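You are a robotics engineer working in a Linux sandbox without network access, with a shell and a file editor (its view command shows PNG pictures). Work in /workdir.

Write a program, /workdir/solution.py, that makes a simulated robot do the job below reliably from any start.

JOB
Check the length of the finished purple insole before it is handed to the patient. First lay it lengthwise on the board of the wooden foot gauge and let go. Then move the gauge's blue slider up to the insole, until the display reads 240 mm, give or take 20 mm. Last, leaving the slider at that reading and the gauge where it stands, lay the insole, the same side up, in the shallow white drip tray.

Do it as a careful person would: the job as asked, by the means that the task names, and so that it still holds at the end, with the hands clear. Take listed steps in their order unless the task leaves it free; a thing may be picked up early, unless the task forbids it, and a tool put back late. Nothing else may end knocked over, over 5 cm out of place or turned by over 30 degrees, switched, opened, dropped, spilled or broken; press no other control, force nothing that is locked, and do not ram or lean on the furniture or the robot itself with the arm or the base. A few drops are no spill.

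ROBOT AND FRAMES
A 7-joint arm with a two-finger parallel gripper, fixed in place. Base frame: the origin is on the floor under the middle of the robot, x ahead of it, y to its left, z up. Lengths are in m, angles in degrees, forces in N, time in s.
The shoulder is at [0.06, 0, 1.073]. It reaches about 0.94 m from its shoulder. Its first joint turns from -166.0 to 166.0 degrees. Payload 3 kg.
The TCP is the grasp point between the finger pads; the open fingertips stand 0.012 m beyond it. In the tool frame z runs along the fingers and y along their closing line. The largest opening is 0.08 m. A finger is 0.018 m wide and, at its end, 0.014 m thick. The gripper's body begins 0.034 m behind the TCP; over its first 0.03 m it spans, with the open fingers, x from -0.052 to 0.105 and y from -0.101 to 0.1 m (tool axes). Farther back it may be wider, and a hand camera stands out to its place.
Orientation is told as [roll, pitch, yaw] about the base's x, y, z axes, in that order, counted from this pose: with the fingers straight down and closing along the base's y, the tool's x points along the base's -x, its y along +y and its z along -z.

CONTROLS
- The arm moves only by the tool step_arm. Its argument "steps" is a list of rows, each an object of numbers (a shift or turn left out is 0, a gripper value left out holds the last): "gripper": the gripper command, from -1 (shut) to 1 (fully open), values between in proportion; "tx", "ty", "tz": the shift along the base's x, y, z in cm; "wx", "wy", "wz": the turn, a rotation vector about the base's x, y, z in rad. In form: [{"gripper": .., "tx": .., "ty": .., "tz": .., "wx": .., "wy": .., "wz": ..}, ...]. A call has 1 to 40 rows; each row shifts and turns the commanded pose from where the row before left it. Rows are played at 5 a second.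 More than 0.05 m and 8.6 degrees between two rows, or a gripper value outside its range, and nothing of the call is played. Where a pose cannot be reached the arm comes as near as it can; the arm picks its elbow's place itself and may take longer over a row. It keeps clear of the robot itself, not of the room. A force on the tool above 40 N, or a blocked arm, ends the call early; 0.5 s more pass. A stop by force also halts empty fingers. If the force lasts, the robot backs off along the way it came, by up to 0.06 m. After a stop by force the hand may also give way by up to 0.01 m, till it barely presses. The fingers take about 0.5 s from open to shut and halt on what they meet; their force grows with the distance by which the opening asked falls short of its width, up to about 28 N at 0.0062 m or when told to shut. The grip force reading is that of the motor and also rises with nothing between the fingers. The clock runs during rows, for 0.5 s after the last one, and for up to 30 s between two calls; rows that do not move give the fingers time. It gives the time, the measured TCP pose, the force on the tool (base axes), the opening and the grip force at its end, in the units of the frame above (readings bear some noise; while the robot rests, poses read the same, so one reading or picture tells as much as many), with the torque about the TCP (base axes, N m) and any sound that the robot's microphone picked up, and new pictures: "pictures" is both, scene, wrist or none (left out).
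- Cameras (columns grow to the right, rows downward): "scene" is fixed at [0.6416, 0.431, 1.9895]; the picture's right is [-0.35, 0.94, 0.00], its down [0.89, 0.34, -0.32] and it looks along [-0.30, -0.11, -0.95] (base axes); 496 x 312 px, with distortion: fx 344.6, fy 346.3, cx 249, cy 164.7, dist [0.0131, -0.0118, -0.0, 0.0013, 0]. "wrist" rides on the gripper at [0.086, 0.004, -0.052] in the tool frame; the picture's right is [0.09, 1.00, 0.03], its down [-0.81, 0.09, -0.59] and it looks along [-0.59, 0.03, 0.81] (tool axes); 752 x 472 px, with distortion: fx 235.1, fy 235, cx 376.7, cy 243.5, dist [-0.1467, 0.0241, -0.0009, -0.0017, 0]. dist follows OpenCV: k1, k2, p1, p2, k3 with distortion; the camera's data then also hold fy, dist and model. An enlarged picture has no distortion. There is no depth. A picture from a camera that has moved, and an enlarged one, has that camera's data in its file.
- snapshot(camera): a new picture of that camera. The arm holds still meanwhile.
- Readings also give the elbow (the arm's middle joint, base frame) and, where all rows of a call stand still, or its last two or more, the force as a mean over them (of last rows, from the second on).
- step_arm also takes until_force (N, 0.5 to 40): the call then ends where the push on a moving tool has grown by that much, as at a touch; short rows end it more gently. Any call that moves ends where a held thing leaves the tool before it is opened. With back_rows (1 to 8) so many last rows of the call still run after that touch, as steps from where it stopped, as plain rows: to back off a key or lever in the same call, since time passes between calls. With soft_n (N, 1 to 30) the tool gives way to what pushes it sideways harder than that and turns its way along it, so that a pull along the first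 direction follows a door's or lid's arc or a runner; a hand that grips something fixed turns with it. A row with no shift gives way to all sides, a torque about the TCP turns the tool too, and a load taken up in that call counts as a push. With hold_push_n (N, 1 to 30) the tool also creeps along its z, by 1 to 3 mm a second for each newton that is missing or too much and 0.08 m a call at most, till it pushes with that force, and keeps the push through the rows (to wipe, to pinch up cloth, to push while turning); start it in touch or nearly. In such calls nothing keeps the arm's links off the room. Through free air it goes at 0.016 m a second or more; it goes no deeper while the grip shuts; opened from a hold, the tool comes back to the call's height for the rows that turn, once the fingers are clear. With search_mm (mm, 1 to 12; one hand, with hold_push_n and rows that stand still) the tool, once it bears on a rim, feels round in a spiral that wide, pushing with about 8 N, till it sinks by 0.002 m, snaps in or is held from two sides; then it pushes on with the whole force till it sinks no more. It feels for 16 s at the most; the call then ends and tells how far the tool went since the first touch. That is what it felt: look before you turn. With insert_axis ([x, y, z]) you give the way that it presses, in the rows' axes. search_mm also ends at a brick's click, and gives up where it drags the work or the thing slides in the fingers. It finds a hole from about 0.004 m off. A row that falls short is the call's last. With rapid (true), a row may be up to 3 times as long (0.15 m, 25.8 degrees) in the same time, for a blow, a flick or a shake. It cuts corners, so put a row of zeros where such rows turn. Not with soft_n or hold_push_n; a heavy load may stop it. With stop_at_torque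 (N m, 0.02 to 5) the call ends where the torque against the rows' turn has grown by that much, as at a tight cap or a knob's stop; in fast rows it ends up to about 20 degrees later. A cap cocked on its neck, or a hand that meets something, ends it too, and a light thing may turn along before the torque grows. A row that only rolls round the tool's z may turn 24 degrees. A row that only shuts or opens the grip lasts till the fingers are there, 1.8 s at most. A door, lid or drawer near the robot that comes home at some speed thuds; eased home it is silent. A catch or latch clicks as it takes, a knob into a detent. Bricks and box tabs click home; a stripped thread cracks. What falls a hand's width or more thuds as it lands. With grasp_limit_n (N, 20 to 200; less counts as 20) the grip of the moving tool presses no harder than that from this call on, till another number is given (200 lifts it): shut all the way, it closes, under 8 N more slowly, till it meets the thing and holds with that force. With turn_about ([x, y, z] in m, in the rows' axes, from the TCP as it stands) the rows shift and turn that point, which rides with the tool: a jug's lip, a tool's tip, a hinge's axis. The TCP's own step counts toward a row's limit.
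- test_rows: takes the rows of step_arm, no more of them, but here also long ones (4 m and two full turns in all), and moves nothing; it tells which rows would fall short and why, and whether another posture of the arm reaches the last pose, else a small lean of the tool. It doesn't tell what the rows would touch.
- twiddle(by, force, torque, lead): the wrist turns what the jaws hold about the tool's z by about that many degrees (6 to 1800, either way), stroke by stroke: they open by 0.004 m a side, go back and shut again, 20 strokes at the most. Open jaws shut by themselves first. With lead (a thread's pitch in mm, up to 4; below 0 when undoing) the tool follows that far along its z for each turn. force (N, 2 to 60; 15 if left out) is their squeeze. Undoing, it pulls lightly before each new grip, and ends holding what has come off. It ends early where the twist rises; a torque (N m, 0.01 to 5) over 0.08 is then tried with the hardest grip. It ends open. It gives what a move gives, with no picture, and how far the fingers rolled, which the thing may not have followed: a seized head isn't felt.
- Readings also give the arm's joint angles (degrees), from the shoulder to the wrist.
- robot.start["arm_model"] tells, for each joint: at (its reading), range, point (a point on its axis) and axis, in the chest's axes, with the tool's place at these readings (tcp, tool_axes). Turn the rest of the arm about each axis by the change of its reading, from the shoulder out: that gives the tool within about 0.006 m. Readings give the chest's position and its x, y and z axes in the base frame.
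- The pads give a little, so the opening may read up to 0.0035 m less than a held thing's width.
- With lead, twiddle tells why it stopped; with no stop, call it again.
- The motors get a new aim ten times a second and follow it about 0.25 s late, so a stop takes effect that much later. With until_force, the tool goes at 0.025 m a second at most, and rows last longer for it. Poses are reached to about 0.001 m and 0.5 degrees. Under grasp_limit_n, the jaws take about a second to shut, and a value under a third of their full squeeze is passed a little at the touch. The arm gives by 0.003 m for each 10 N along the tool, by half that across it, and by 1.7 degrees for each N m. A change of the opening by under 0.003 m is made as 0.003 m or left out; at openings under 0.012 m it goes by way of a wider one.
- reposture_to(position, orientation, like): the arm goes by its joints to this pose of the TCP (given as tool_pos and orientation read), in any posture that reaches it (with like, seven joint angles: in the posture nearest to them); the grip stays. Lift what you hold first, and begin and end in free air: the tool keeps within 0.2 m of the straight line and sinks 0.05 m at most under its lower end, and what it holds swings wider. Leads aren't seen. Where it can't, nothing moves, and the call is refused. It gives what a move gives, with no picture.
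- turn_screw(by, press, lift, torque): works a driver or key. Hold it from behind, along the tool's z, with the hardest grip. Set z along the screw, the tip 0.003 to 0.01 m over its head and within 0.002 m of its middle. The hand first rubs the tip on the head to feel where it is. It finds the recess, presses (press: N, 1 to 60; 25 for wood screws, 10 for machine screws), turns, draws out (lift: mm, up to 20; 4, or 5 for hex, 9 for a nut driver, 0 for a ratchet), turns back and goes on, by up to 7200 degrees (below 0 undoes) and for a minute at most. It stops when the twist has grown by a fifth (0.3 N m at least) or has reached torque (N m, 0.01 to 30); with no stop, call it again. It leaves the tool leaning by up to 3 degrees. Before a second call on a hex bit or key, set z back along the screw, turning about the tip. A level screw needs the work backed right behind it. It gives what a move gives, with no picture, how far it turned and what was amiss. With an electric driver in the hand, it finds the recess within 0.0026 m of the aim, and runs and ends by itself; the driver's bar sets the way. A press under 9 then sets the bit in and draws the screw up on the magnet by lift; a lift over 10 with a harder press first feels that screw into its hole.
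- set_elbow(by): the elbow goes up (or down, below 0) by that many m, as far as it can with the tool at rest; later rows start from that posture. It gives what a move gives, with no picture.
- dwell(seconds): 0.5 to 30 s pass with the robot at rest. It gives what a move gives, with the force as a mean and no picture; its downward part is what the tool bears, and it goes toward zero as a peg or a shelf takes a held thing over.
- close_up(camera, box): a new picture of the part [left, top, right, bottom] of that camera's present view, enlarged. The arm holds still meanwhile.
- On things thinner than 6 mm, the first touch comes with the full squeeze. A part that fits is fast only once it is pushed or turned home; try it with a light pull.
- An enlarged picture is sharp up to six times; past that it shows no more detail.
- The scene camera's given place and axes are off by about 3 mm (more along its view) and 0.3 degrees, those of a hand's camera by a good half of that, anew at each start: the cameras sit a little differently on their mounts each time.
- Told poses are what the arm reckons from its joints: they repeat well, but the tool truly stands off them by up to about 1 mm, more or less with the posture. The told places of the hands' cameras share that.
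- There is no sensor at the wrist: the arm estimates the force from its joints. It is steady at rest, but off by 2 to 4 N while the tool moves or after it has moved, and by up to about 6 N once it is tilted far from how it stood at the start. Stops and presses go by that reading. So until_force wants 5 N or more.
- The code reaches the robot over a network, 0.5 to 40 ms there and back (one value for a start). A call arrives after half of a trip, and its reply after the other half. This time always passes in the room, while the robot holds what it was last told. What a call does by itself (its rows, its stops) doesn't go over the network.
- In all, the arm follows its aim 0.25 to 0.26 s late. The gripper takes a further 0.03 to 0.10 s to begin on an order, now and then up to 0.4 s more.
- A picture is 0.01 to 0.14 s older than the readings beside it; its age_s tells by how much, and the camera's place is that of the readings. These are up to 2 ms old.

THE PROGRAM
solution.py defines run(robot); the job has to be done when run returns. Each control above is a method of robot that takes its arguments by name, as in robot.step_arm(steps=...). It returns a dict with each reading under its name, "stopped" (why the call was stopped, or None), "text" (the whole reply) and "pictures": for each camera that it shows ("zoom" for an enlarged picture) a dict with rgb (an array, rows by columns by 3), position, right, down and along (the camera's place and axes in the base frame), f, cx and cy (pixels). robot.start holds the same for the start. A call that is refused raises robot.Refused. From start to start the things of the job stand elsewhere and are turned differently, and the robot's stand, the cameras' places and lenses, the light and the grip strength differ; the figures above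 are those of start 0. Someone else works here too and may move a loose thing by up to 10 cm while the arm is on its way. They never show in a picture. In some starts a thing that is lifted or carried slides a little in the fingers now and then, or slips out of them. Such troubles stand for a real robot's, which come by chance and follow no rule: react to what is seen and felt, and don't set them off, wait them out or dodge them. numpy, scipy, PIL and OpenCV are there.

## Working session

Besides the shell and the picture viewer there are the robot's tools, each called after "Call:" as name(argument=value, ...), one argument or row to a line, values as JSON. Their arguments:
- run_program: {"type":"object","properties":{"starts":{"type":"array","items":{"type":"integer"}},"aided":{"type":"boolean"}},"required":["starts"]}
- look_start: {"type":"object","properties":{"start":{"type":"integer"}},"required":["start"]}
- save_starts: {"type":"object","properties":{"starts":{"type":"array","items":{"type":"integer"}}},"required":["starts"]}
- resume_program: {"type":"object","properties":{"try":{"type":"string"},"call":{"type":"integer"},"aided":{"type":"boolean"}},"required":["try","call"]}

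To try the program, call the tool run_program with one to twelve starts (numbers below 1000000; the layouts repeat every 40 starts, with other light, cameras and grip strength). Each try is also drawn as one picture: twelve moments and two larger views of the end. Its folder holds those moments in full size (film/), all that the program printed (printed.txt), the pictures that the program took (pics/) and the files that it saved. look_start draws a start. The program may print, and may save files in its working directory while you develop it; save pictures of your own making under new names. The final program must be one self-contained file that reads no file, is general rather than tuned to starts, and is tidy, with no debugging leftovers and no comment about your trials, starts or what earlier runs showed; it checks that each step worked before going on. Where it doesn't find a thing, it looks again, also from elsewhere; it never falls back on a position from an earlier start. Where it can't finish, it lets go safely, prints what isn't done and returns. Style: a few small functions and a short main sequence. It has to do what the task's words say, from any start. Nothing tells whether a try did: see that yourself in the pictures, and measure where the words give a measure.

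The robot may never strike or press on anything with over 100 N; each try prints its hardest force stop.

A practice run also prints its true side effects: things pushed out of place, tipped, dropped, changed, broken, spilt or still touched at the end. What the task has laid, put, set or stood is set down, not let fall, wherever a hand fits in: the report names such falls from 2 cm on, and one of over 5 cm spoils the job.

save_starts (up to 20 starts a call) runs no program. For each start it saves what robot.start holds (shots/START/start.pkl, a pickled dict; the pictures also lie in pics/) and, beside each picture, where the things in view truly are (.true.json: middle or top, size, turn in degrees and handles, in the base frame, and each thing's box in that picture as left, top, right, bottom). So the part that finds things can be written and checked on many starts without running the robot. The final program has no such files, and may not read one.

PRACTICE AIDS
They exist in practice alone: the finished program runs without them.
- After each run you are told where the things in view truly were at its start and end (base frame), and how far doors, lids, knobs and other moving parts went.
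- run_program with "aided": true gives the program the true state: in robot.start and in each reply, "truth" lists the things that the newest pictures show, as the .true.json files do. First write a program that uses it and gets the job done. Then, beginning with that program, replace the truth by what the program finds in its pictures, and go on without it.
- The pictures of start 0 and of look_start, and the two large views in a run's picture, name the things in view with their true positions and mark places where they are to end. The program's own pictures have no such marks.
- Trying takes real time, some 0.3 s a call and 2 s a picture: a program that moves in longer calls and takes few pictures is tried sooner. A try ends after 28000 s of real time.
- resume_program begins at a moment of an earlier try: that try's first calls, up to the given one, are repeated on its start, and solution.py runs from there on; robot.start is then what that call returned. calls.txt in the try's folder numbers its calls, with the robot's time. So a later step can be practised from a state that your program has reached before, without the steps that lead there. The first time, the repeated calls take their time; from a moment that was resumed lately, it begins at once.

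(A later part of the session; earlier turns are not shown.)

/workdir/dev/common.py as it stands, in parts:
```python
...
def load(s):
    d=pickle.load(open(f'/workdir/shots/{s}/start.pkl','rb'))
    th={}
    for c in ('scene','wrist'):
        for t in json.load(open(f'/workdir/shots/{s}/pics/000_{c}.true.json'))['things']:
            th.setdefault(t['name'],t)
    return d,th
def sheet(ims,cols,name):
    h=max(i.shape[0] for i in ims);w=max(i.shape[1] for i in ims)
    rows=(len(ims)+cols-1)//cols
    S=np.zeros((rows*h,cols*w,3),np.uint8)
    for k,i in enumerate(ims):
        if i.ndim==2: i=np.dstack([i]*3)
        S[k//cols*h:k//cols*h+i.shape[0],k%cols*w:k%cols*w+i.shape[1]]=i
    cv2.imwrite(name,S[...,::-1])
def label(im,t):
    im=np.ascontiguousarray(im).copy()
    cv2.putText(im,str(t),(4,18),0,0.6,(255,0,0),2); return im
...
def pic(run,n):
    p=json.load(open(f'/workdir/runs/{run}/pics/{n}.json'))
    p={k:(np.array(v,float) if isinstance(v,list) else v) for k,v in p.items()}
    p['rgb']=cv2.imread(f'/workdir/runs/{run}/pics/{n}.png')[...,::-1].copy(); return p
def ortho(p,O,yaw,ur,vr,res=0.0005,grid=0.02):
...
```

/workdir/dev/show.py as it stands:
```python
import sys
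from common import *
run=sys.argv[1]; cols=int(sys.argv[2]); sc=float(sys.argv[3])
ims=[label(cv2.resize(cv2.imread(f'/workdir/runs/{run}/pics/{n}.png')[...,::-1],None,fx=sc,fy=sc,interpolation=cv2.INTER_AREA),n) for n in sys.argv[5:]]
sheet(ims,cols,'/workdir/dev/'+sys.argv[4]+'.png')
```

View /workdir/dev/a.png

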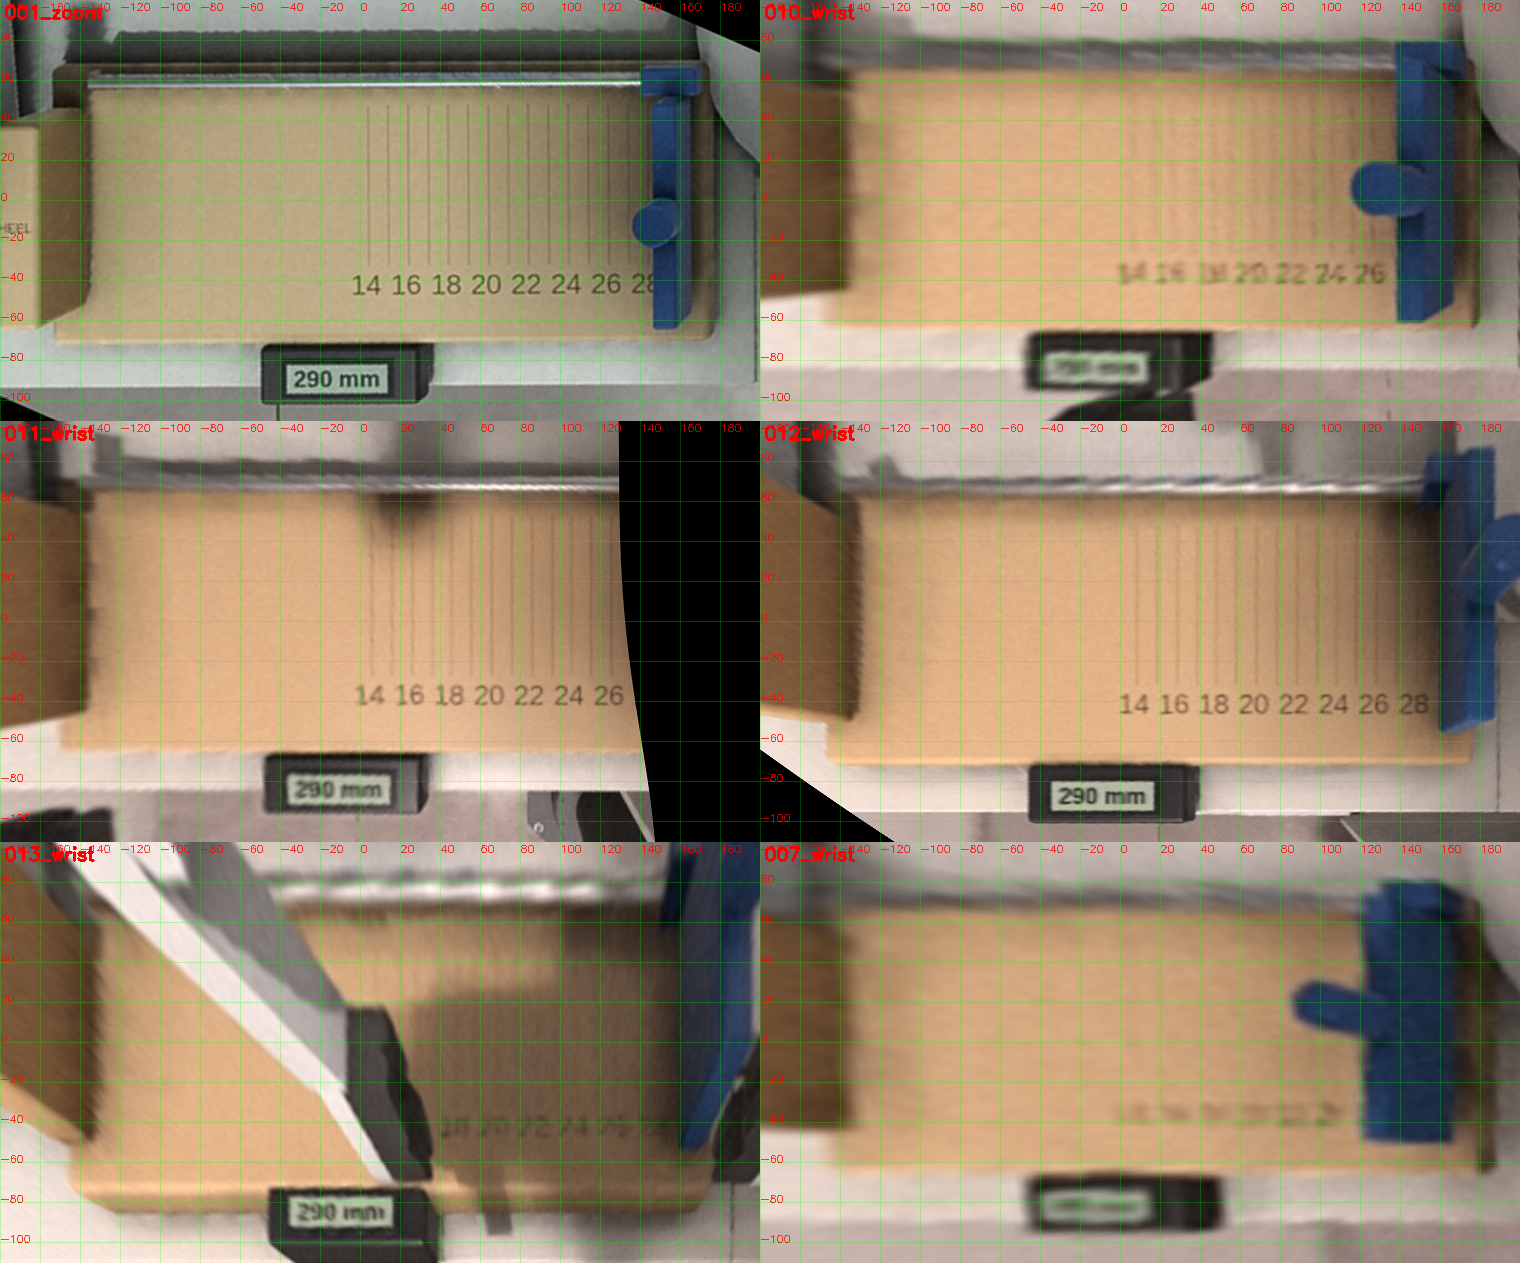

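View /workdir/dev/b.png

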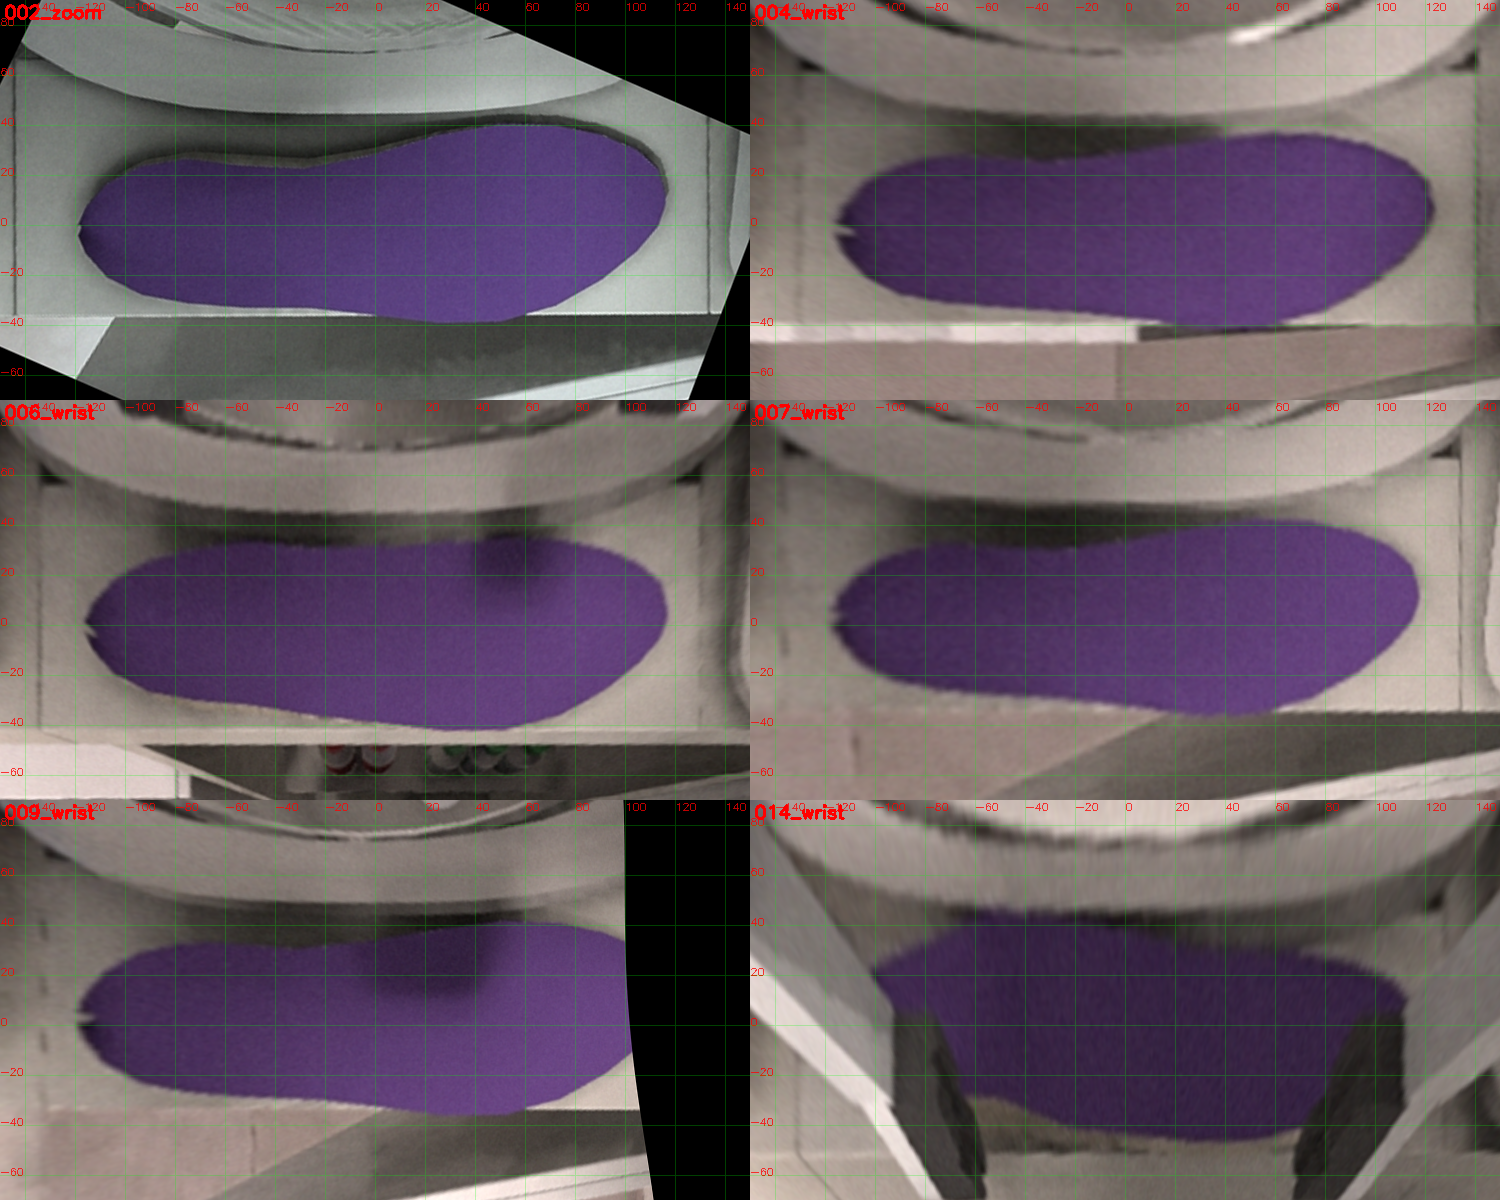

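View /workdir/dev/c.png

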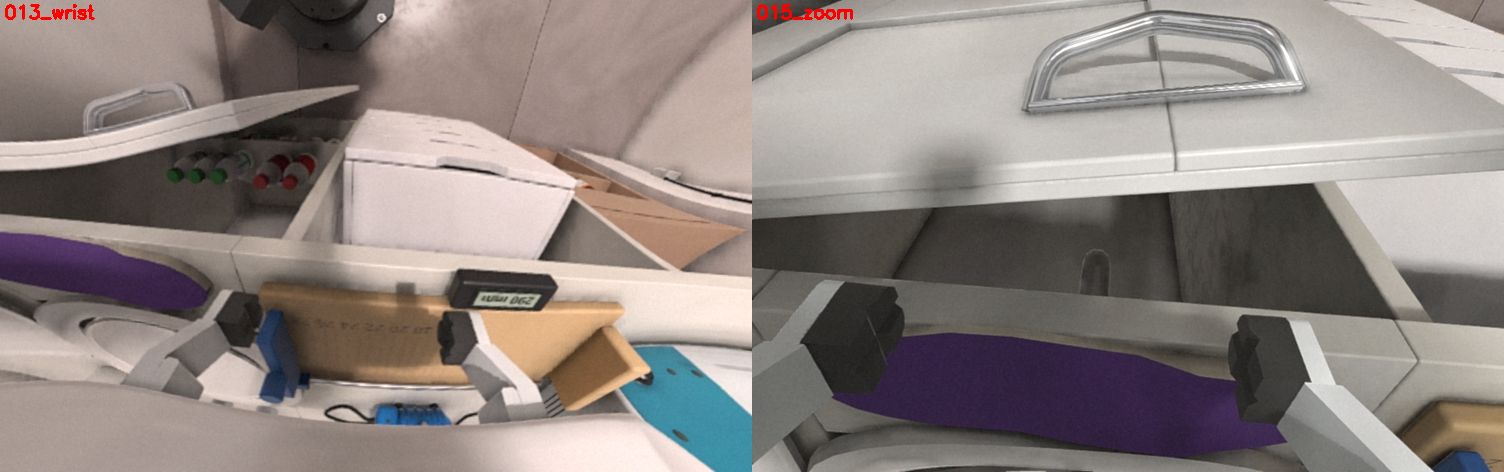

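```bash
cd /workdir; cat > dev/armlib.py <<'E'
import numpy as np, cv2, pickle
from scipy.spatial.transform import Rotation as Rot
np.set_printoptions(precision=4,suppress=True)
def rot(o): return Rot.from_euler('xyz', o, degrees=True)
class Arm:
    def __init__(s, robot): s.r=robot; s.now=robot.start
    def rows(s,pos,ori,step=0.04,turn=8):
        d=np.array(pos)-s.now['tool_pos']; w=(rot(ori)*rot(s.now['orientation']).inv()).as_rotvec()
        n=int(max(1,np.ceil(np.linalg.norm(d)/step),np.ceil(np.degrees(np.linalg.norm(w))/turn)))
        return [dict(zip(('tx','ty','tz','wx','wy','wz'),map(float,np.r_[d*100/n,w/n]))) for _ in range(n)]
    def say(s,tag):
        n=s.now; print(tag,s.loc(n['tool_pos']),n['orientation'],'F',n['wrist_force'],'op',n['opening'],n['grip_force'],'stop',n['stopped'],[k for k in n if k not in s.r.start])
        for t in n.get('truth',[]) if n.get('pictures') else []:
            if t['name'] in('finished insole','foot gauge slider'): print('     ',t['name'],s.loc(t['centre']),t.get('yaw'),t.get('tilt'),t.get('now'))
    def go(s,pos,ori,tag='',g=None,step=0.04,still=0,**k):
        rows=s.rows(pos,ori,step)+[{} for _ in range(still)]
        if g is not None: rows[0]['gripper']=g/0.04-1
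        s.now=s.r.step_arm(steps=rows,**k); s.say(tag); return s.now
    def grip(s,g,**k):
        s.now=s.r.step_arm(steps=[{'gripper':g/0.04-1},{}],**k); s.say('grip')
def setup(robot):
    T={t['name']:t for t in robot.start['truth']}
    b=T['foot gauge board']; h=np.array(T['foot gauge slider']['handles'][0])-b['top']; a=np.arctan2(h[1],h[0]); U=np.array([np.cos(a),np.sin(a),0]);V=np.array([-np.sin(a),np.cos(a),0]);Z=np.array([0,0,1.]);O=np.array(b['top'])
    P=lambda u,v,z:O+u*U+v*V+z*Z
    A=Arm(robot); A.loc=lambda x:np.array([U,V,Z])@(np.array(x)-O)
    return T,P,A,np.degrees(a)
E
cat dev/armlib.py > solution.py; cat >> solution.py <<'E'
def run(robot):
    T,P,A,y=setup(robot); o=[0,0,y+180]
    A.go(P(.3,-.05,.15),o,g=0)
    def probe(u,v,z0,tag):
        A.go(P(u,v,.08),o,'over'); A.go(P(u,v,z0),o,'pre',still=1); r=A.go(P(u,v,-.025),o,tag,until_force=5,step=0.002); A.go(P(u,v,.08),o,'up'); return r
    print(probe(.2,-.06,0,'COUNTER')['text'])
    probe(.33,.01,.01,'RIM')
    probe(.05,0,.01,'BOARD')
    probe(.161,0,.065,'KNOB')
    probe(.161,-.04,.04,'BAR')
    probe(.40,-.055,.005,'FORE')
    probe(.30,-.057,.01,'MID')
    probe(.255,-.057,.01,'HEEL')
    A.go(P(.30,-.058,.03),o,g=.068,still=2,pictures='wrist')
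    A.go(P(.30,-.058,-.02),o,'down',until_force=5,step=0.003,pictures='wrist')
    z=A.loc(A.now['tool_pos'])[2]
    A.go(P(.30,-.058,z+.002),o,'back',still=1)
    A.grip(0,grasp_limit_n=20,pictures='wrist')
    A.go(P(.30,-.058,.09),o,'lift',step=.02,still=2,pictures='both')
    A.go(P(-.05,0,.09),o,'carry',still=2,pictures='both')
    A.go(P(-.05,0,.025),o,'low',still=2,pictures='wrist')
    A.go(P(-.05,0,0),o,'set',until_force=5,step=0.002,pictures='wrist')
    A.grip(.075)
    A.go(P(-.05,0,.1),o,'up')
    A.go(P(.161,0,.1),o,'over knob',g=.045,still=2,pictures='both')
    A.go(P(.161,0,.046),o,'knob',still=2,pictures='wrist')
    A.grip(0)
    for u in (.15,.13,.115,.11,.107):
        A.go(P(u,0,.046),o,'slide',until_force=25,step=.004,pictures='wrist')
    A.grip(.045)
    A.go(P(.107,0,.1),o,'up',still=2,pictures='both')
E
```

```text
(no output)
```

Call:
run_program(
  starts=[0],
  aided=true,
)

```text
start 0: the program crashed; ended at 22 s after 16 calls; force stops 0; side effects: the hand isn't clear of gauge slider; picture: runs/004_start0/film.png
truly, at the start (base frame, m): finished insole middle [0.368, 0.304, 0.939], turned -46.0 degrees; foot gauge board top [0.171, 0.587, 0.944], turned -46.0 degrees; foot gauge slider middle [0.288, 0.477, 0.963], slid to 0.0 (shut 0.0, open 0.13); drip mat top [0.595, 0.186, 0.934], turned 38.0 degrees; drip tray middle [0.595, 0.186, 0.934], turned 38.0 degrees; cotton jar lid middle [0.707, 0.381, 1.061], turned -46.0 degrees
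truly, at the end (base frame, m): finished insole middle [0.368, 0.304, 0.939], turned -46.0 degrees; foot gauge board top [0.171, 0.587, 0.944], turned -46.0 degrees; foot gauge slider middle [0.288, 0.477, 0.963], slid to 0.0 (shut 0.0, open 0.13); drip mat top [0.595, 0.186, 0.934], turned 38.0 degrees; foot gauge middle [0.167, 0.57, 0.96], turned -46.0 degrees; air pump power switch middle [0.346, 0.693, 0.992], turned to -10.0 degrees (shut -10.0, open 10.0); air pump middle [0.312, 0.716, 0.967], turned -46.0 degrees; hot tap middle [0.548, 0.601, 0.967], turned to 0.0 degrees (shut 0.0, open 120.0); air pump cord middle [0.392, 0.752, 0.941]; cold tap middle [0.665, 0.482, 0.967], turned to 0.0 degrees (shut 0.0, open 120.0); pot autoclave cord middle [0.296, 0.862, 0.983]; air pump plug middle [0.353, 0.885, 1.03], turned -46.0 degrees; pot autoclave latch middle [0.173, 0.781, 1.272], turned to 0.0 degrees (shut 0.0, open 90.0); drip tray middle [0.595, 0.186, 0.934], turned 38.0 degrees; pot autoclave plug middle [0.353, 0.885, 1.13], turned -46.0 degrees; cotton jar middle [0.707, 0.381, 1.002], turned -46.0 degrees
truly, parts that move: foot gauge slider slides from 0 (shut) to 130 (open) mm: 0 at the start, 0 to 0 on the way, 0 at the end; hot tap turns from 0 (shut) to 120 (open) degrees: 0 at the start, 0 to 0 on the way, 0 at the end; air pump power switch turns from -10 (shut) to 10 (open) degrees: -10 at the start, -10 to -10 on the way, -10 at the end; cold tap turns from 0 (shut) to 120 (open) degrees: 0 at the start, 0 to 0 on the way, 0 at the end; pot autoclave start button slides from 0 (shut) to 3 (open) mm: -0 at the start, -0 to -0 on the way, -0 at the end; drawer unit top drawer slides from 0 (shut) to 280 (open) mm: 0 at the start, 0 to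 0 on the way, 0 at the end; pot autoclave latch turns from 0 (shut) to 90 (open) degrees: 0 at the start, 0 to 0 on the way, 0 at the end
0.0 18.0 stop None ["joints allow a turn about the tool's z of"]
RIM [0.3307 0.0095 0.0114] [0.0, 0.1, 134.3] F [1.1, -2.5, 3.3] op 0.0 18.6 stop stopped in row 3: the force on the tool changed by as much as was asked; the commanded pose now lies on the row's line, as far along as the tool got ["joints allow a turn about the tool's z of", 'stopped in row 3']
up [0.3299 0.0102 0.0799] [0.0, -0.4, 134.3] F [0.0, -1.3, 0.5] op 0.0 18.6 stop None ["joints allow a turn about the tool's z of"]
over [0.0499 0.     0.0798] [0.1, 0.2, 134.0] F [1.8, -1.2, 0.8] op 0.0 17.8 stop None ["joints allow a turn about the tool's z of"]
pre [0.0506 0.0005 0.0124] [0.0, 0.0, 134.1] F [0.9, -2.5, 7.8] op 0.0 18.2 stop None ["joints allow a turn about the tool's z of"]
BOARD [0.0507 0.0005 0.0124] [0.1, 0.0, 134.1] F [1.3, -0.9, 2.1] op 0.0 18.5 stop stopped in row 3: the force on the tool changed by as much as was asked; the commanded pose now lies on the row's line, as far along as the tool got ["joints allow a turn about the tool's z of", 'stopped in row 3']
up [ 0.0496 -0.0001  0.0797] [0.1, 0.0, 134.6] F [1.7, -1.2, 0.8] op 0.0 18.3 stop None ["joints allow a turn about the tool's z of"]
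over [ 0.1613 -0.0003  0.0806] [0.0, 0.0, 134.2] F [1.1, 0.1, 0.4] op 0.0 18.7 stop None ["joints allow a turn about the tool's z of"]
pre [0.1605 0.0005 0.0645] [0.1, 0.1, 134.2] F [1.1, -1.1, 1.3] op 0.0 18.6 stop None ["joints allow a turn about the tool's z of"]
Traceback (most recent call last):
  File "solution.py", line 35, in run
    probe(.161,0,.065,'KNOB')
    ~~~~~^^^^^^^^^^^^^^^^^^^^
  File "solution.py", line 31, in probe
    A.go(P(u,v,.08),o,'over'); A.go(P(u,v,z0),o,'pre',still=1); r=A.go(P(u,v,-.025),o,tag,until_force=5,step=0.002); A.go(P(u,v,.08),o,'up'); return r
                                                                  ~~~~^^^^^^^^^^^^^^^^^^^^^^^^^^^^^^^^^^^^^^^^^^^^^
  File "solution.py", line 18, in go
    s.now=s.r.step_arm(steps=rows,**k); s.say(tag); return s.now
          ~~~~~~~~~~~~^^^^^^^^^^^^^^^^
Refused: the rows must be a list of 1 to 40 entries
```

```bash
cd /workdir; head -28 runs/004_start0/printed.txt | cut -c1-140; sed -i "s/,'stop',n\['stopped'\],\[k for k in n if k not in s.r.start\])/,str(n['stopped'])[:60],[(k,n[k]) for k in n if k not in s.r.start and k[:4] not in('join','stop')])/" dev/armlib.py solution.py
python3 - <<'E'
s=open('solution.py').read()
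s=s.replace("r=A.go(P(u,v,-.025),o,tag","r=A.go(P(u,v,z0-.03),o,tag")
s=s.replace("    print(probe(.2,-.06,0,'COUNTER')['text'])\n","").replace("    probe(.05,0,.01,'BOARD')\n","").replace("probe(.33,.01,.01,'RIM')","probe(.33,-.005,.02,'RIM')")
s=s.replace(".04,'BAR'",".055,'BAR'").replace(".005,'FORE'",".02,'FORE'").replace(".01,'MID'",".025,'MID'").replace(".01,'HEEL'",".025,'HEEL'")
open('solution.py','w').write(s)
E
```

```text
 [ 0.2999 -0.0504  0.1506] [0.1, -0.2, 134.4] F [0.6, -1.6, 1.7] op 0.0 18.0 stop None ["joints allow a turn about the tool's z of"]
over [ 0.1997 -0.0602  0.0806] [-0.2, 0.4, 134.0] F [1.1, -1.5, 0.8] op 0.0 18.3 stop None ["joints allow a turn about the tool's z of"]
pre [ 0.2006 -0.0597 -0.0008] [-0.2, -0.1, 134.6] F [0.2, -2.0, 1.5] op 0.0 19.0 stop None ["joints allow a turn about the tool's z of"]
COUNTER [ 0.2008 -0.0597 -0.0014] [-0.2, -0.1, 134.6] F [0.5, -1.4, 1.2] op 0.0 18.4 stop stopped in row 3: the force on the tool changed by
up [ 0.2004 -0.0604  0.0805] [0.3, 0.0, 134.0] F [0.6, -0.7, 0.1] op 0.0 18.0 stop None ["joints allow a turn about the tool's z of"]
time: 7.7
tool_pos: [0.2683, 0.4015, 0.9426]
orientation: [-0.2, -0.1, 134.6]
wrist_force: [0.5, -1.4, 1.2]
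torque: [0.19, 0.24, -0.06]
opening: 0.0
grip_force: 18.4
joint angles: [66.9, -4.6, -4.4, 145.4, -0.5, 38.9, -71.7]
elbow: [0.088, 0.0488, 1.3948]
joints allow a turn about the tool's z of: [190.0, -140.0]
chest position: [-0.0001, -0.0, 1.0728]
chest axes: [[1.0, 0.0, 0.0], [0.0, 1.0, 0.0], [0.0, 0.0, 1.0]]
stopped in row 3: the force on the tool changed by as much as was asked; the commanded pose now lies on the row's line, as far along as the 
over [0.3286 0.0104 0.0794] [-0.1, 0.1, 134.3] F [1.6, -0.5, 1.1] op 0.0 18.1 stop None ["joints allow a turn about the tool's z of"]
pre [0.3307 0.0096 0.0114] [-0.1, 0.1, 134.3] F [0.5, -1.8, 5.0] op 0.0 18.0 stop None ["joints allow a turn about the tool's z of"]
RIM [0.3307 0.0095 0.0114] [0.0, 0.1, 134.3] F [1.1, -2.5, 3.3] op 0.0 18.6 stop stopped in row 3: the force on the tool changed by as much 
up [0.3299 0.0102 0.0799] [0.0, -0.4, 134.3] F [0.0, -1.3, 0.5] op 0.0 18.6 stop None ["joints allow a turn about the tool's z of"]
over [0.0499 0.     0.0798] [0.1, 0.2, 134.0] F [1.8, -1.2, 0.8] op 0.0 17.8 stop None ["joints allow a turn about the tool's z of"]
pre [0.0506 0.0005 0.0124] [0.0, 0.0, 134.1] F [0.9, -2.5, 7.8] op 0.0 18.2 stop None ["joints allow a turn about the tool's z of"]
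BOARD [0.0507 0.0005 0.0124] [0.1, 0.0, 134.1] F [1.3, -0.9, 2.1] op 0.0 18.5 stop stopped in row 3: the force on the tool changed by as muc
up [ 0.0496 -0.0001  0.0797] [0.1, 0.0, 134.6] F [1.7, -1.2, 0.8] op 0.0 18.3 stop None ["joints allow a turn about the tool's z of"]
over [ 0.1613 -0.0003  0.0806] [0.0, 0.0, 134.2] F [1.1, 0.1, 0.4] op 0.0 18.7 stop None ["joints allow a turn about the tool's z of"]
pre [0.1605 0.0005 0.0645] [0.1, 0.1, 134.2] F [1.1, -1.1, 1.3] op 0.0 18.6 stop None ["joints allow a turn about the tool's z of"]
```

Call:
run_program(
  starts=[0],
  aided=true,
)

```text
start 0: the program ran to its end; ended at 73 s after 45 calls; force stops 0; side effects: none; picture: runs/005_start0/film.png
truly, at the start (base frame, m): finished insole middle [0.368, 0.304, 0.939], turned -46.0 degrees; foot gauge board top [0.171, 0.587, 0.944], turned -46.0 degrees; foot gauge slider middle [0.288, 0.477, 0.963], slid to 0.0 (shut 0.0, open 0.13); drip mat top [0.595, 0.186, 0.934], turned 38.0 degrees; drip tray middle [0.595, 0.186, 0.934], turned 38.0 degrees; cotton jar lid middle [0.707, 0.381, 1.061], turned -46.0 degrees
truly, at the end (base frame, m): finished insole middle [0.353, 0.287, 0.939], turned -40.0 degrees; foot gauge board top [0.171, 0.587, 0.944], turned -46.0 degrees; foot gauge slider middle [0.25, 0.517, 0.963], slid to 0.0548 (shut 0.0, open 0.13); drip mat top [0.595, 0.186, 0.934], turned 38.0 degrees; foot gauge middle [0.167, 0.57, 0.96], turned -46.0 degrees; air pump power switch middle [0.346, 0.693, 0.992], turned to -10.0 degrees (shut -10.0, open 10.0); air pump middle [0.312, 0.716, 0.967], turned -46.0 degrees; air pump cord middle [0.392, 0.752, 0.941]; hot tap middle [0.548, 0.601, 0.967], turned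 to 0.0 degrees (shut 0.0, open 120.0); pot autoclave cord middle [0.296, 0.862, 0.983]; pot autoclave latch middle [0.173, 0.781, 1.272], turned to 0.0 degrees (shut 0.0, open 90.0); air pump plug middle [0.353, 0.885, 1.03], turned -46.0 degrees; pot autoclave plug middle [0.353, 0.885, 1.13], turned -46.0 degrees; cold tap middle [0.665, 0.482, 0.967], turned to 0.0 degrees (shut 0.0, open 120.0); pot autoclave middle [0.055, 0.887, 1.083], turned -42.0 degrees
truly, parts that move: foot gauge slider slides from 0 (shut) to 130 (open) mm: 0 at the start, 0 to 54.8 on the way, 54.8 at the end; hot tap turns from 0 (shut) to 120 (open) degrees: 0 at the start, 0 to 0 on the way, 0 at the end; air pump power switch turns from -10 (shut) to 10 (open) degrees: -10 at the start, -10 to -10 on the way, -10 at the end; cold tap turns from 0 (shut) to 120 (open) degrees: 0 at the start, 0 to 0 on the way, 0 at the end; pot autoclave start button slides from 0 (shut) to 3 (open) mm: -0 at the start, -0 to -0 on the way, -0 at the end; pot autoclave latch turns from 0 (shut) to 90 (open) degrees: 0 at the start, 0 to 0 on the way, 0 at the end; drawer unit top drawer slides from 0 (shut) to 280 (open) mm: 0 at the start, 0 to 0 on the way, 0 at the end; pot autoclave lid turns from 0 (shut) to 95 (open) degrees: -0 at the start, -0 to -0 on the way, -0 at the end
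2, 1.8] op 0.0 22.0 stopped in row 9: the force on the tool changed by as much a []
      finished insole [ 0.3419 -0.0789 -0.005 ] -40.0 0 None
      foot gauge slider [0.1604 0.0071 0.019 ] None None 0.0004
grip [-0.05   -0.      0.0127] [-0.2, -0.1, 134.4] F [1.1, -1.0, 1.5] op 0.0744 0.0 None [('mean force', [1.18, -0.98, 1.84])]
up [-0.0499  0.0005  0.0998] [0.3, 0.0, 133.9] F [-0.4, -0.7, -0.6] op 0.0744 0.1 None []
over knob [0.1612 0.0004 0.0996] [-0.3, 0.0, 134.5] F [0.9, 0.7, 0.9] op 0.0465 0.0 None [('mean force', [1.02, 1.08, 0.92])]
      finished insole [ 0.3419 -0.0789 -0.005 ] -40.0 0 None
      foot gauge slider [0.1604 0.0071 0.019 ] None None 0.0004
knob [ 0.1608 -0.0003  0.0459] [0.0, 0.1, 134.0] F [1.7, -0.6, 2.1] op 0.0465 0.1 None [('mean force', [1.57, -0.23, 1.71])]
      finished insole [ 0.3419 -0.0789 -0.005 ] -40.0 0 None
      foot gauge slider [0.1604 0.0071 0.019 ] None None 0.0004
grip [ 0.1609 -0.0003  0.046 ] [0.0, 0.1, 134.0] F [1.6, -0.3, 2.3] op 0.0198 16.5 None [('mean force', [1.59, -0.34, 2.21])]
slide [ 0.1502 -0.0004  0.0458] [0.0, 0.2, 134.2] F [0.2, -2.8, 2.1] op 0.0198 16.8 None []
      finished insole [ 0.3419 -0.0789 -0.005 ] -40.0 0 None
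      foot gauge slider [0.1491 0.0069 0.019 ] None None 0.0111
slide [0.1303 0.0004 0.0458] [0.1, 0.2, 134.4] F [1.9, -0.7, 1.6] op 0.0198 16.9 None []
      finished insole [ 0.3419 -0.0789 -0.005 ] -40.0 0 None
      foot gauge slider [0.1293 0.0081 0.019 ] None None 0.0311
slide [0.1141 0.0004 0.0455] [0.0, -0.1, 134.4] F [0.6, -2.0, 1.8] op 0.0198 16.7 None []
      finished insole [ 0.3419 -0.0789 -0.005 ] -40.0 0 None
      foot gauge slider [0.1138 0.0079 0.019 ] None None 0.047
slide [ 0.1107 -0.      0.0458] [0.0, -0.2, 134.0] F [2.3, -1.0, 1.8] op 0.0198 16.9 None []
      finished insole [ 0.3419 -0.0789 -0.005 ] -40.0 0 None
      foot gauge slider [0.1102 0.0071 0.019 ] None None 0.0508
slide [0.1067 0.0002 0.0457] [0.0, -0.1, 134.1] F [1.4, -2.1, -0.1] op 0.0198 16.4 None []
      finished insole [ 0.3419 -0.0789 -0.005 ] -40.0 0 None
      foot gauge slider [0.106  0.0071 0.019 ] None None 0.0547
grip [0.1065 0.0003 0.0468] [0.1, -0.1, 134.1] F [1.2, 0.0, 2.6] op 0.0447 0.2 None [('mean force', [1.31, -0.4, 1.64])]
up [ 0.1073 -0.0002  0.0996] [0.0, -0.2, 134.6] F [0.2, 0.5, 0.7] op 0.0447 0.0 None [('mean force', [0.27, 0.28, 0.75])]
      finished insole [ 0.3419 -0.0789 -0.005 ] -40.0 0 None
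      foot gauge slider [0.1053 0.0078 0.019 ] None None 0.0548
```

```bash
cd /workdir; grep -v '^over\|^up\|slider' runs/005_start0/printed.txt | head -30 | cut -c1-170; ls runs/005_start0/pics/*.png | xargs -n1 basename | tr '\n' ' '; python3 dev/show.py 005_start0 2 1 a $(ls runs/005_start0/pics/*wrist.png | xargs -n1 basename | sed 's/.png//' | sed -n 2,5p)
```

```text
 [ 0.3    -0.0504  0.1509] [0.0, -0.2, 134.4] F [0.1, -1.4, 2.0] op 0.0 18.0 None []
pre [ 0.3298 -0.0055  0.0196] [0.0, 0.2, 134.2] F [0.6, 0.4, 1.8] op 0.0 18.6 None []
RIM [ 0.3302 -0.0055  0.0112] [-0.2, -0.2, 134.2] F [0.3, -0.1, 0.7] op 0.0 18.4 stopped in row 7: the force on the tool changed by as much a []
pre [0.1619 0.0003 0.0649] [0.1, 0.0, 134.0] F [0.1, -2.3, 2.3] op 0.0 18.3 None []
KNOB [0.1618 0.0002 0.0633] [0.1, 0.0, 134.0] F [0.5, -1.8, 2.6] op 0.0 18.4 stopped in row 4: the force on the tool changed by as much a []
pre [ 0.1612 -0.0406  0.0543] [0.2, 0.0, 134.0] F [0.0, -0.4, 1.6] op 0.0 18.6 None []
BAR [ 0.1606 -0.0405  0.0434] [0.2, 0.0, 134.0] F [0.7, -1.8, 2.9] op 0.0 17.9 stopped in row 8: the force on the tool changed by as much a []
pre [ 0.3996 -0.0553  0.0199] [0.0, 0.4, 134.2] F [0.6, 0.5, 1.1] op 0.0 17.7 None []
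FORE [ 0.3997 -0.055   0.0025] [-0.1, -0.1, 134.2] F [0.4, 0.9, 3.4] op 0.0 19.0 stopped in row 11: the force on the tool changed by as much  []
pre [ 0.3002 -0.0571  0.0252] [-0.1, 0.2, 134.4] F [1.1, 0.9, 0.7] op 0.0 18.7 None []
MID [ 0.3005 -0.0569  0.01  ] [-0.1, 0.2, 134.4] F [-0.1, 0.3, 3.1] op 0.0 18.1 stopped in row 10: the force on the tool changed by as much  []
pre [ 0.2555 -0.0571  0.025 ] [-0.1, 0.1, 134.3] F [0.1, 0.7, 1.4] op 0.0 18.2 None []
HEEL [ 0.2557 -0.0569  0.0024] [-0.2, 0.1, 134.3] F [0.9, -0.5, 1.6] op 0.0 18.4 stopped in row 14: the force on the tool changed by as much  []
 [ 0.2996 -0.0587  0.0306] [0.3, -0.1, 134.0] F [0.6, 0.5, 1.8] op 0.0678 0.0 None [('mean force', [0.89, 0.23, 1.48])]
      finished insole [ 0.3395 -0.0556 -0.005 ] -46.0 0 None
down [ 0.2995 -0.0582  0.0074] [-0.2, 0.1, 134.0] F [0.4, 0.1, 2.0] op 0.0675 0.0 stopped in row 9: the force on the tool changed by as much a []
      finished insole [ 0.3402 -0.0563 -0.005 ] -46.0 0 None
back [ 0.2999 -0.0573  0.0092] [0.1, 0.0, 134.4] F [2.6, 1.1, 1.9] op 0.0678 0.1 None []
grip [ 0.3002 -0.0568  0.0149] [-0.2, -0.4, 134.5] F [0.1, -0.9, 12.4] op 0.0 21.7 None [('mean force', [0.93, -0.21, 6.76])]
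      finished insole [ 0.3412 -0.0782 -0.005 ] -40.0 0 None
lift [ 0.3003 -0.0594  0.0842] [0.3, 0.3, 134.0] F [0.6, -0.7, -0.4] op 0.0 22.3 None [('mean force', [0.42, -0.76, 0.12])]
      finished insole [ 0.3419 -0.0789 -0.005 ] -40.0 0 None
carry [-0.0505  0.0005  0.0898] [0.3, 0.0, 134.4] F [1.0, 0.3, 2.0] op 0.0 21.4 None [('mean force', [0.49, 0.22, 2.03])]
      finished insole [ 0.3419 -0.0789 -0.005 ] -40.0 0 None
low [-0.05   -0.0002  0.025 ] [-0.3, -0.1, 134.4] F [0.6, 0.4, 1.3] op 0.0 22.1 None [('mean force', [0.57, 0.31, 0.77])]
      finished insole [ 0.3419 -0.0789 -0.005 ] -40.0 0 None
set [-0.0501 -0.0001  0.0125] [-0.3, -0.1, 134.4] F [1.1, -1.2, 1.8] op 0.0 22.0 stopped in row 9: the force on the tool changed by as much a []
      finished insole [ 0.3419 -0.0789 -0.005 ] -40.0 0 None
grip [-0.05   -0.      0.0127] [-0.2, -0.1, 134.4] F [1.1, -1.0, 1.5] op 0.0744 0.0 None [('mean force', [1.18, -0.98, 1.84])]
      finished insole [ 0.3419 -0.0789 -0.005 ] -40.0 0 None
000_scene.png 000_wrist.png 032_wrist.png 033_wrist.png 036_wrist.png 037_scene.png 037_wrist.png 038_scene.png 038_wrist.png 039_wrist.png 040_wrist.png 044_scene.png 044_wrist.png 045_wrist.png 047_wrist.png 048_wrist.png 050_wrist.png 051_wrist.png 052_wrist.png 055_scene.png 055_wrist.png 
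```

View /workdir/dev/a.png

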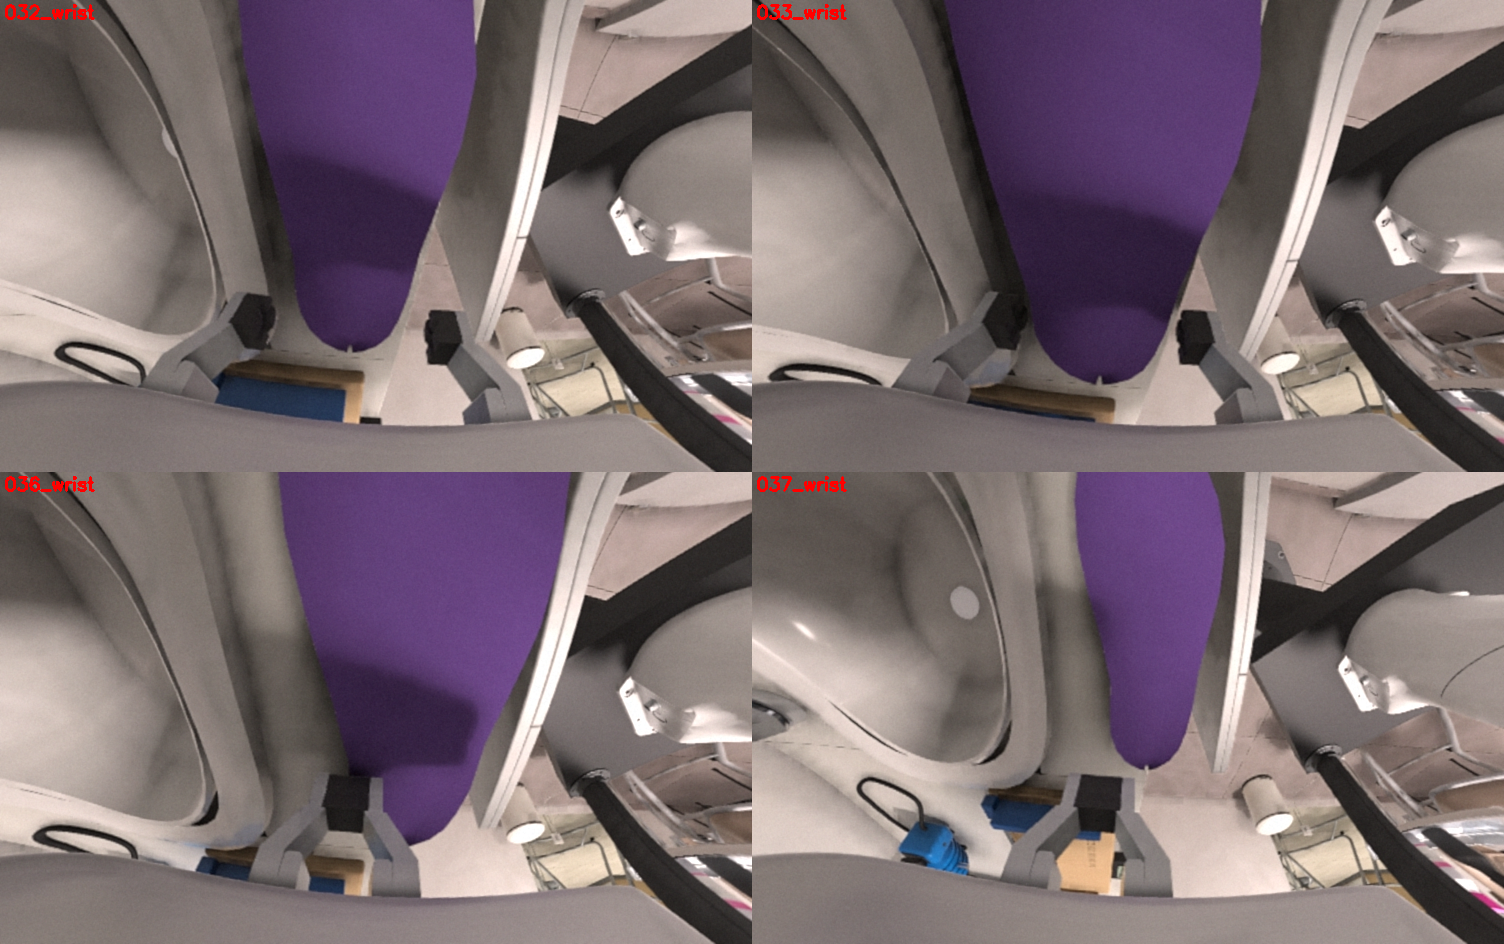

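```bash
cd /workdir; cat > dev/m2.py <<'E'
from common import *
r='003_start0'
O=[0.171,0.587,0.930]
sheet([label(ortho(pic(r,n),O,-45.75,(.42,.80),(-.13,.2),0.0007),n) for n in ('003_zoom','004_wrist','005_wrist')],3,'dev/a.png')
ims=[]
for s in (5,9):
    d,th=load(s); b=th['foot gauge board']; O=np.array(b['top'])-[0,0,.014]
    ims.append(ortho(d['pictures']['scene'],O,b['yaw'],(-.45,.85),(-.15,.4),0.001,0.05))
sheet(ims,1,'dev/b.png')
E
python3 dev/m2.py
```

```text
(no output)
```

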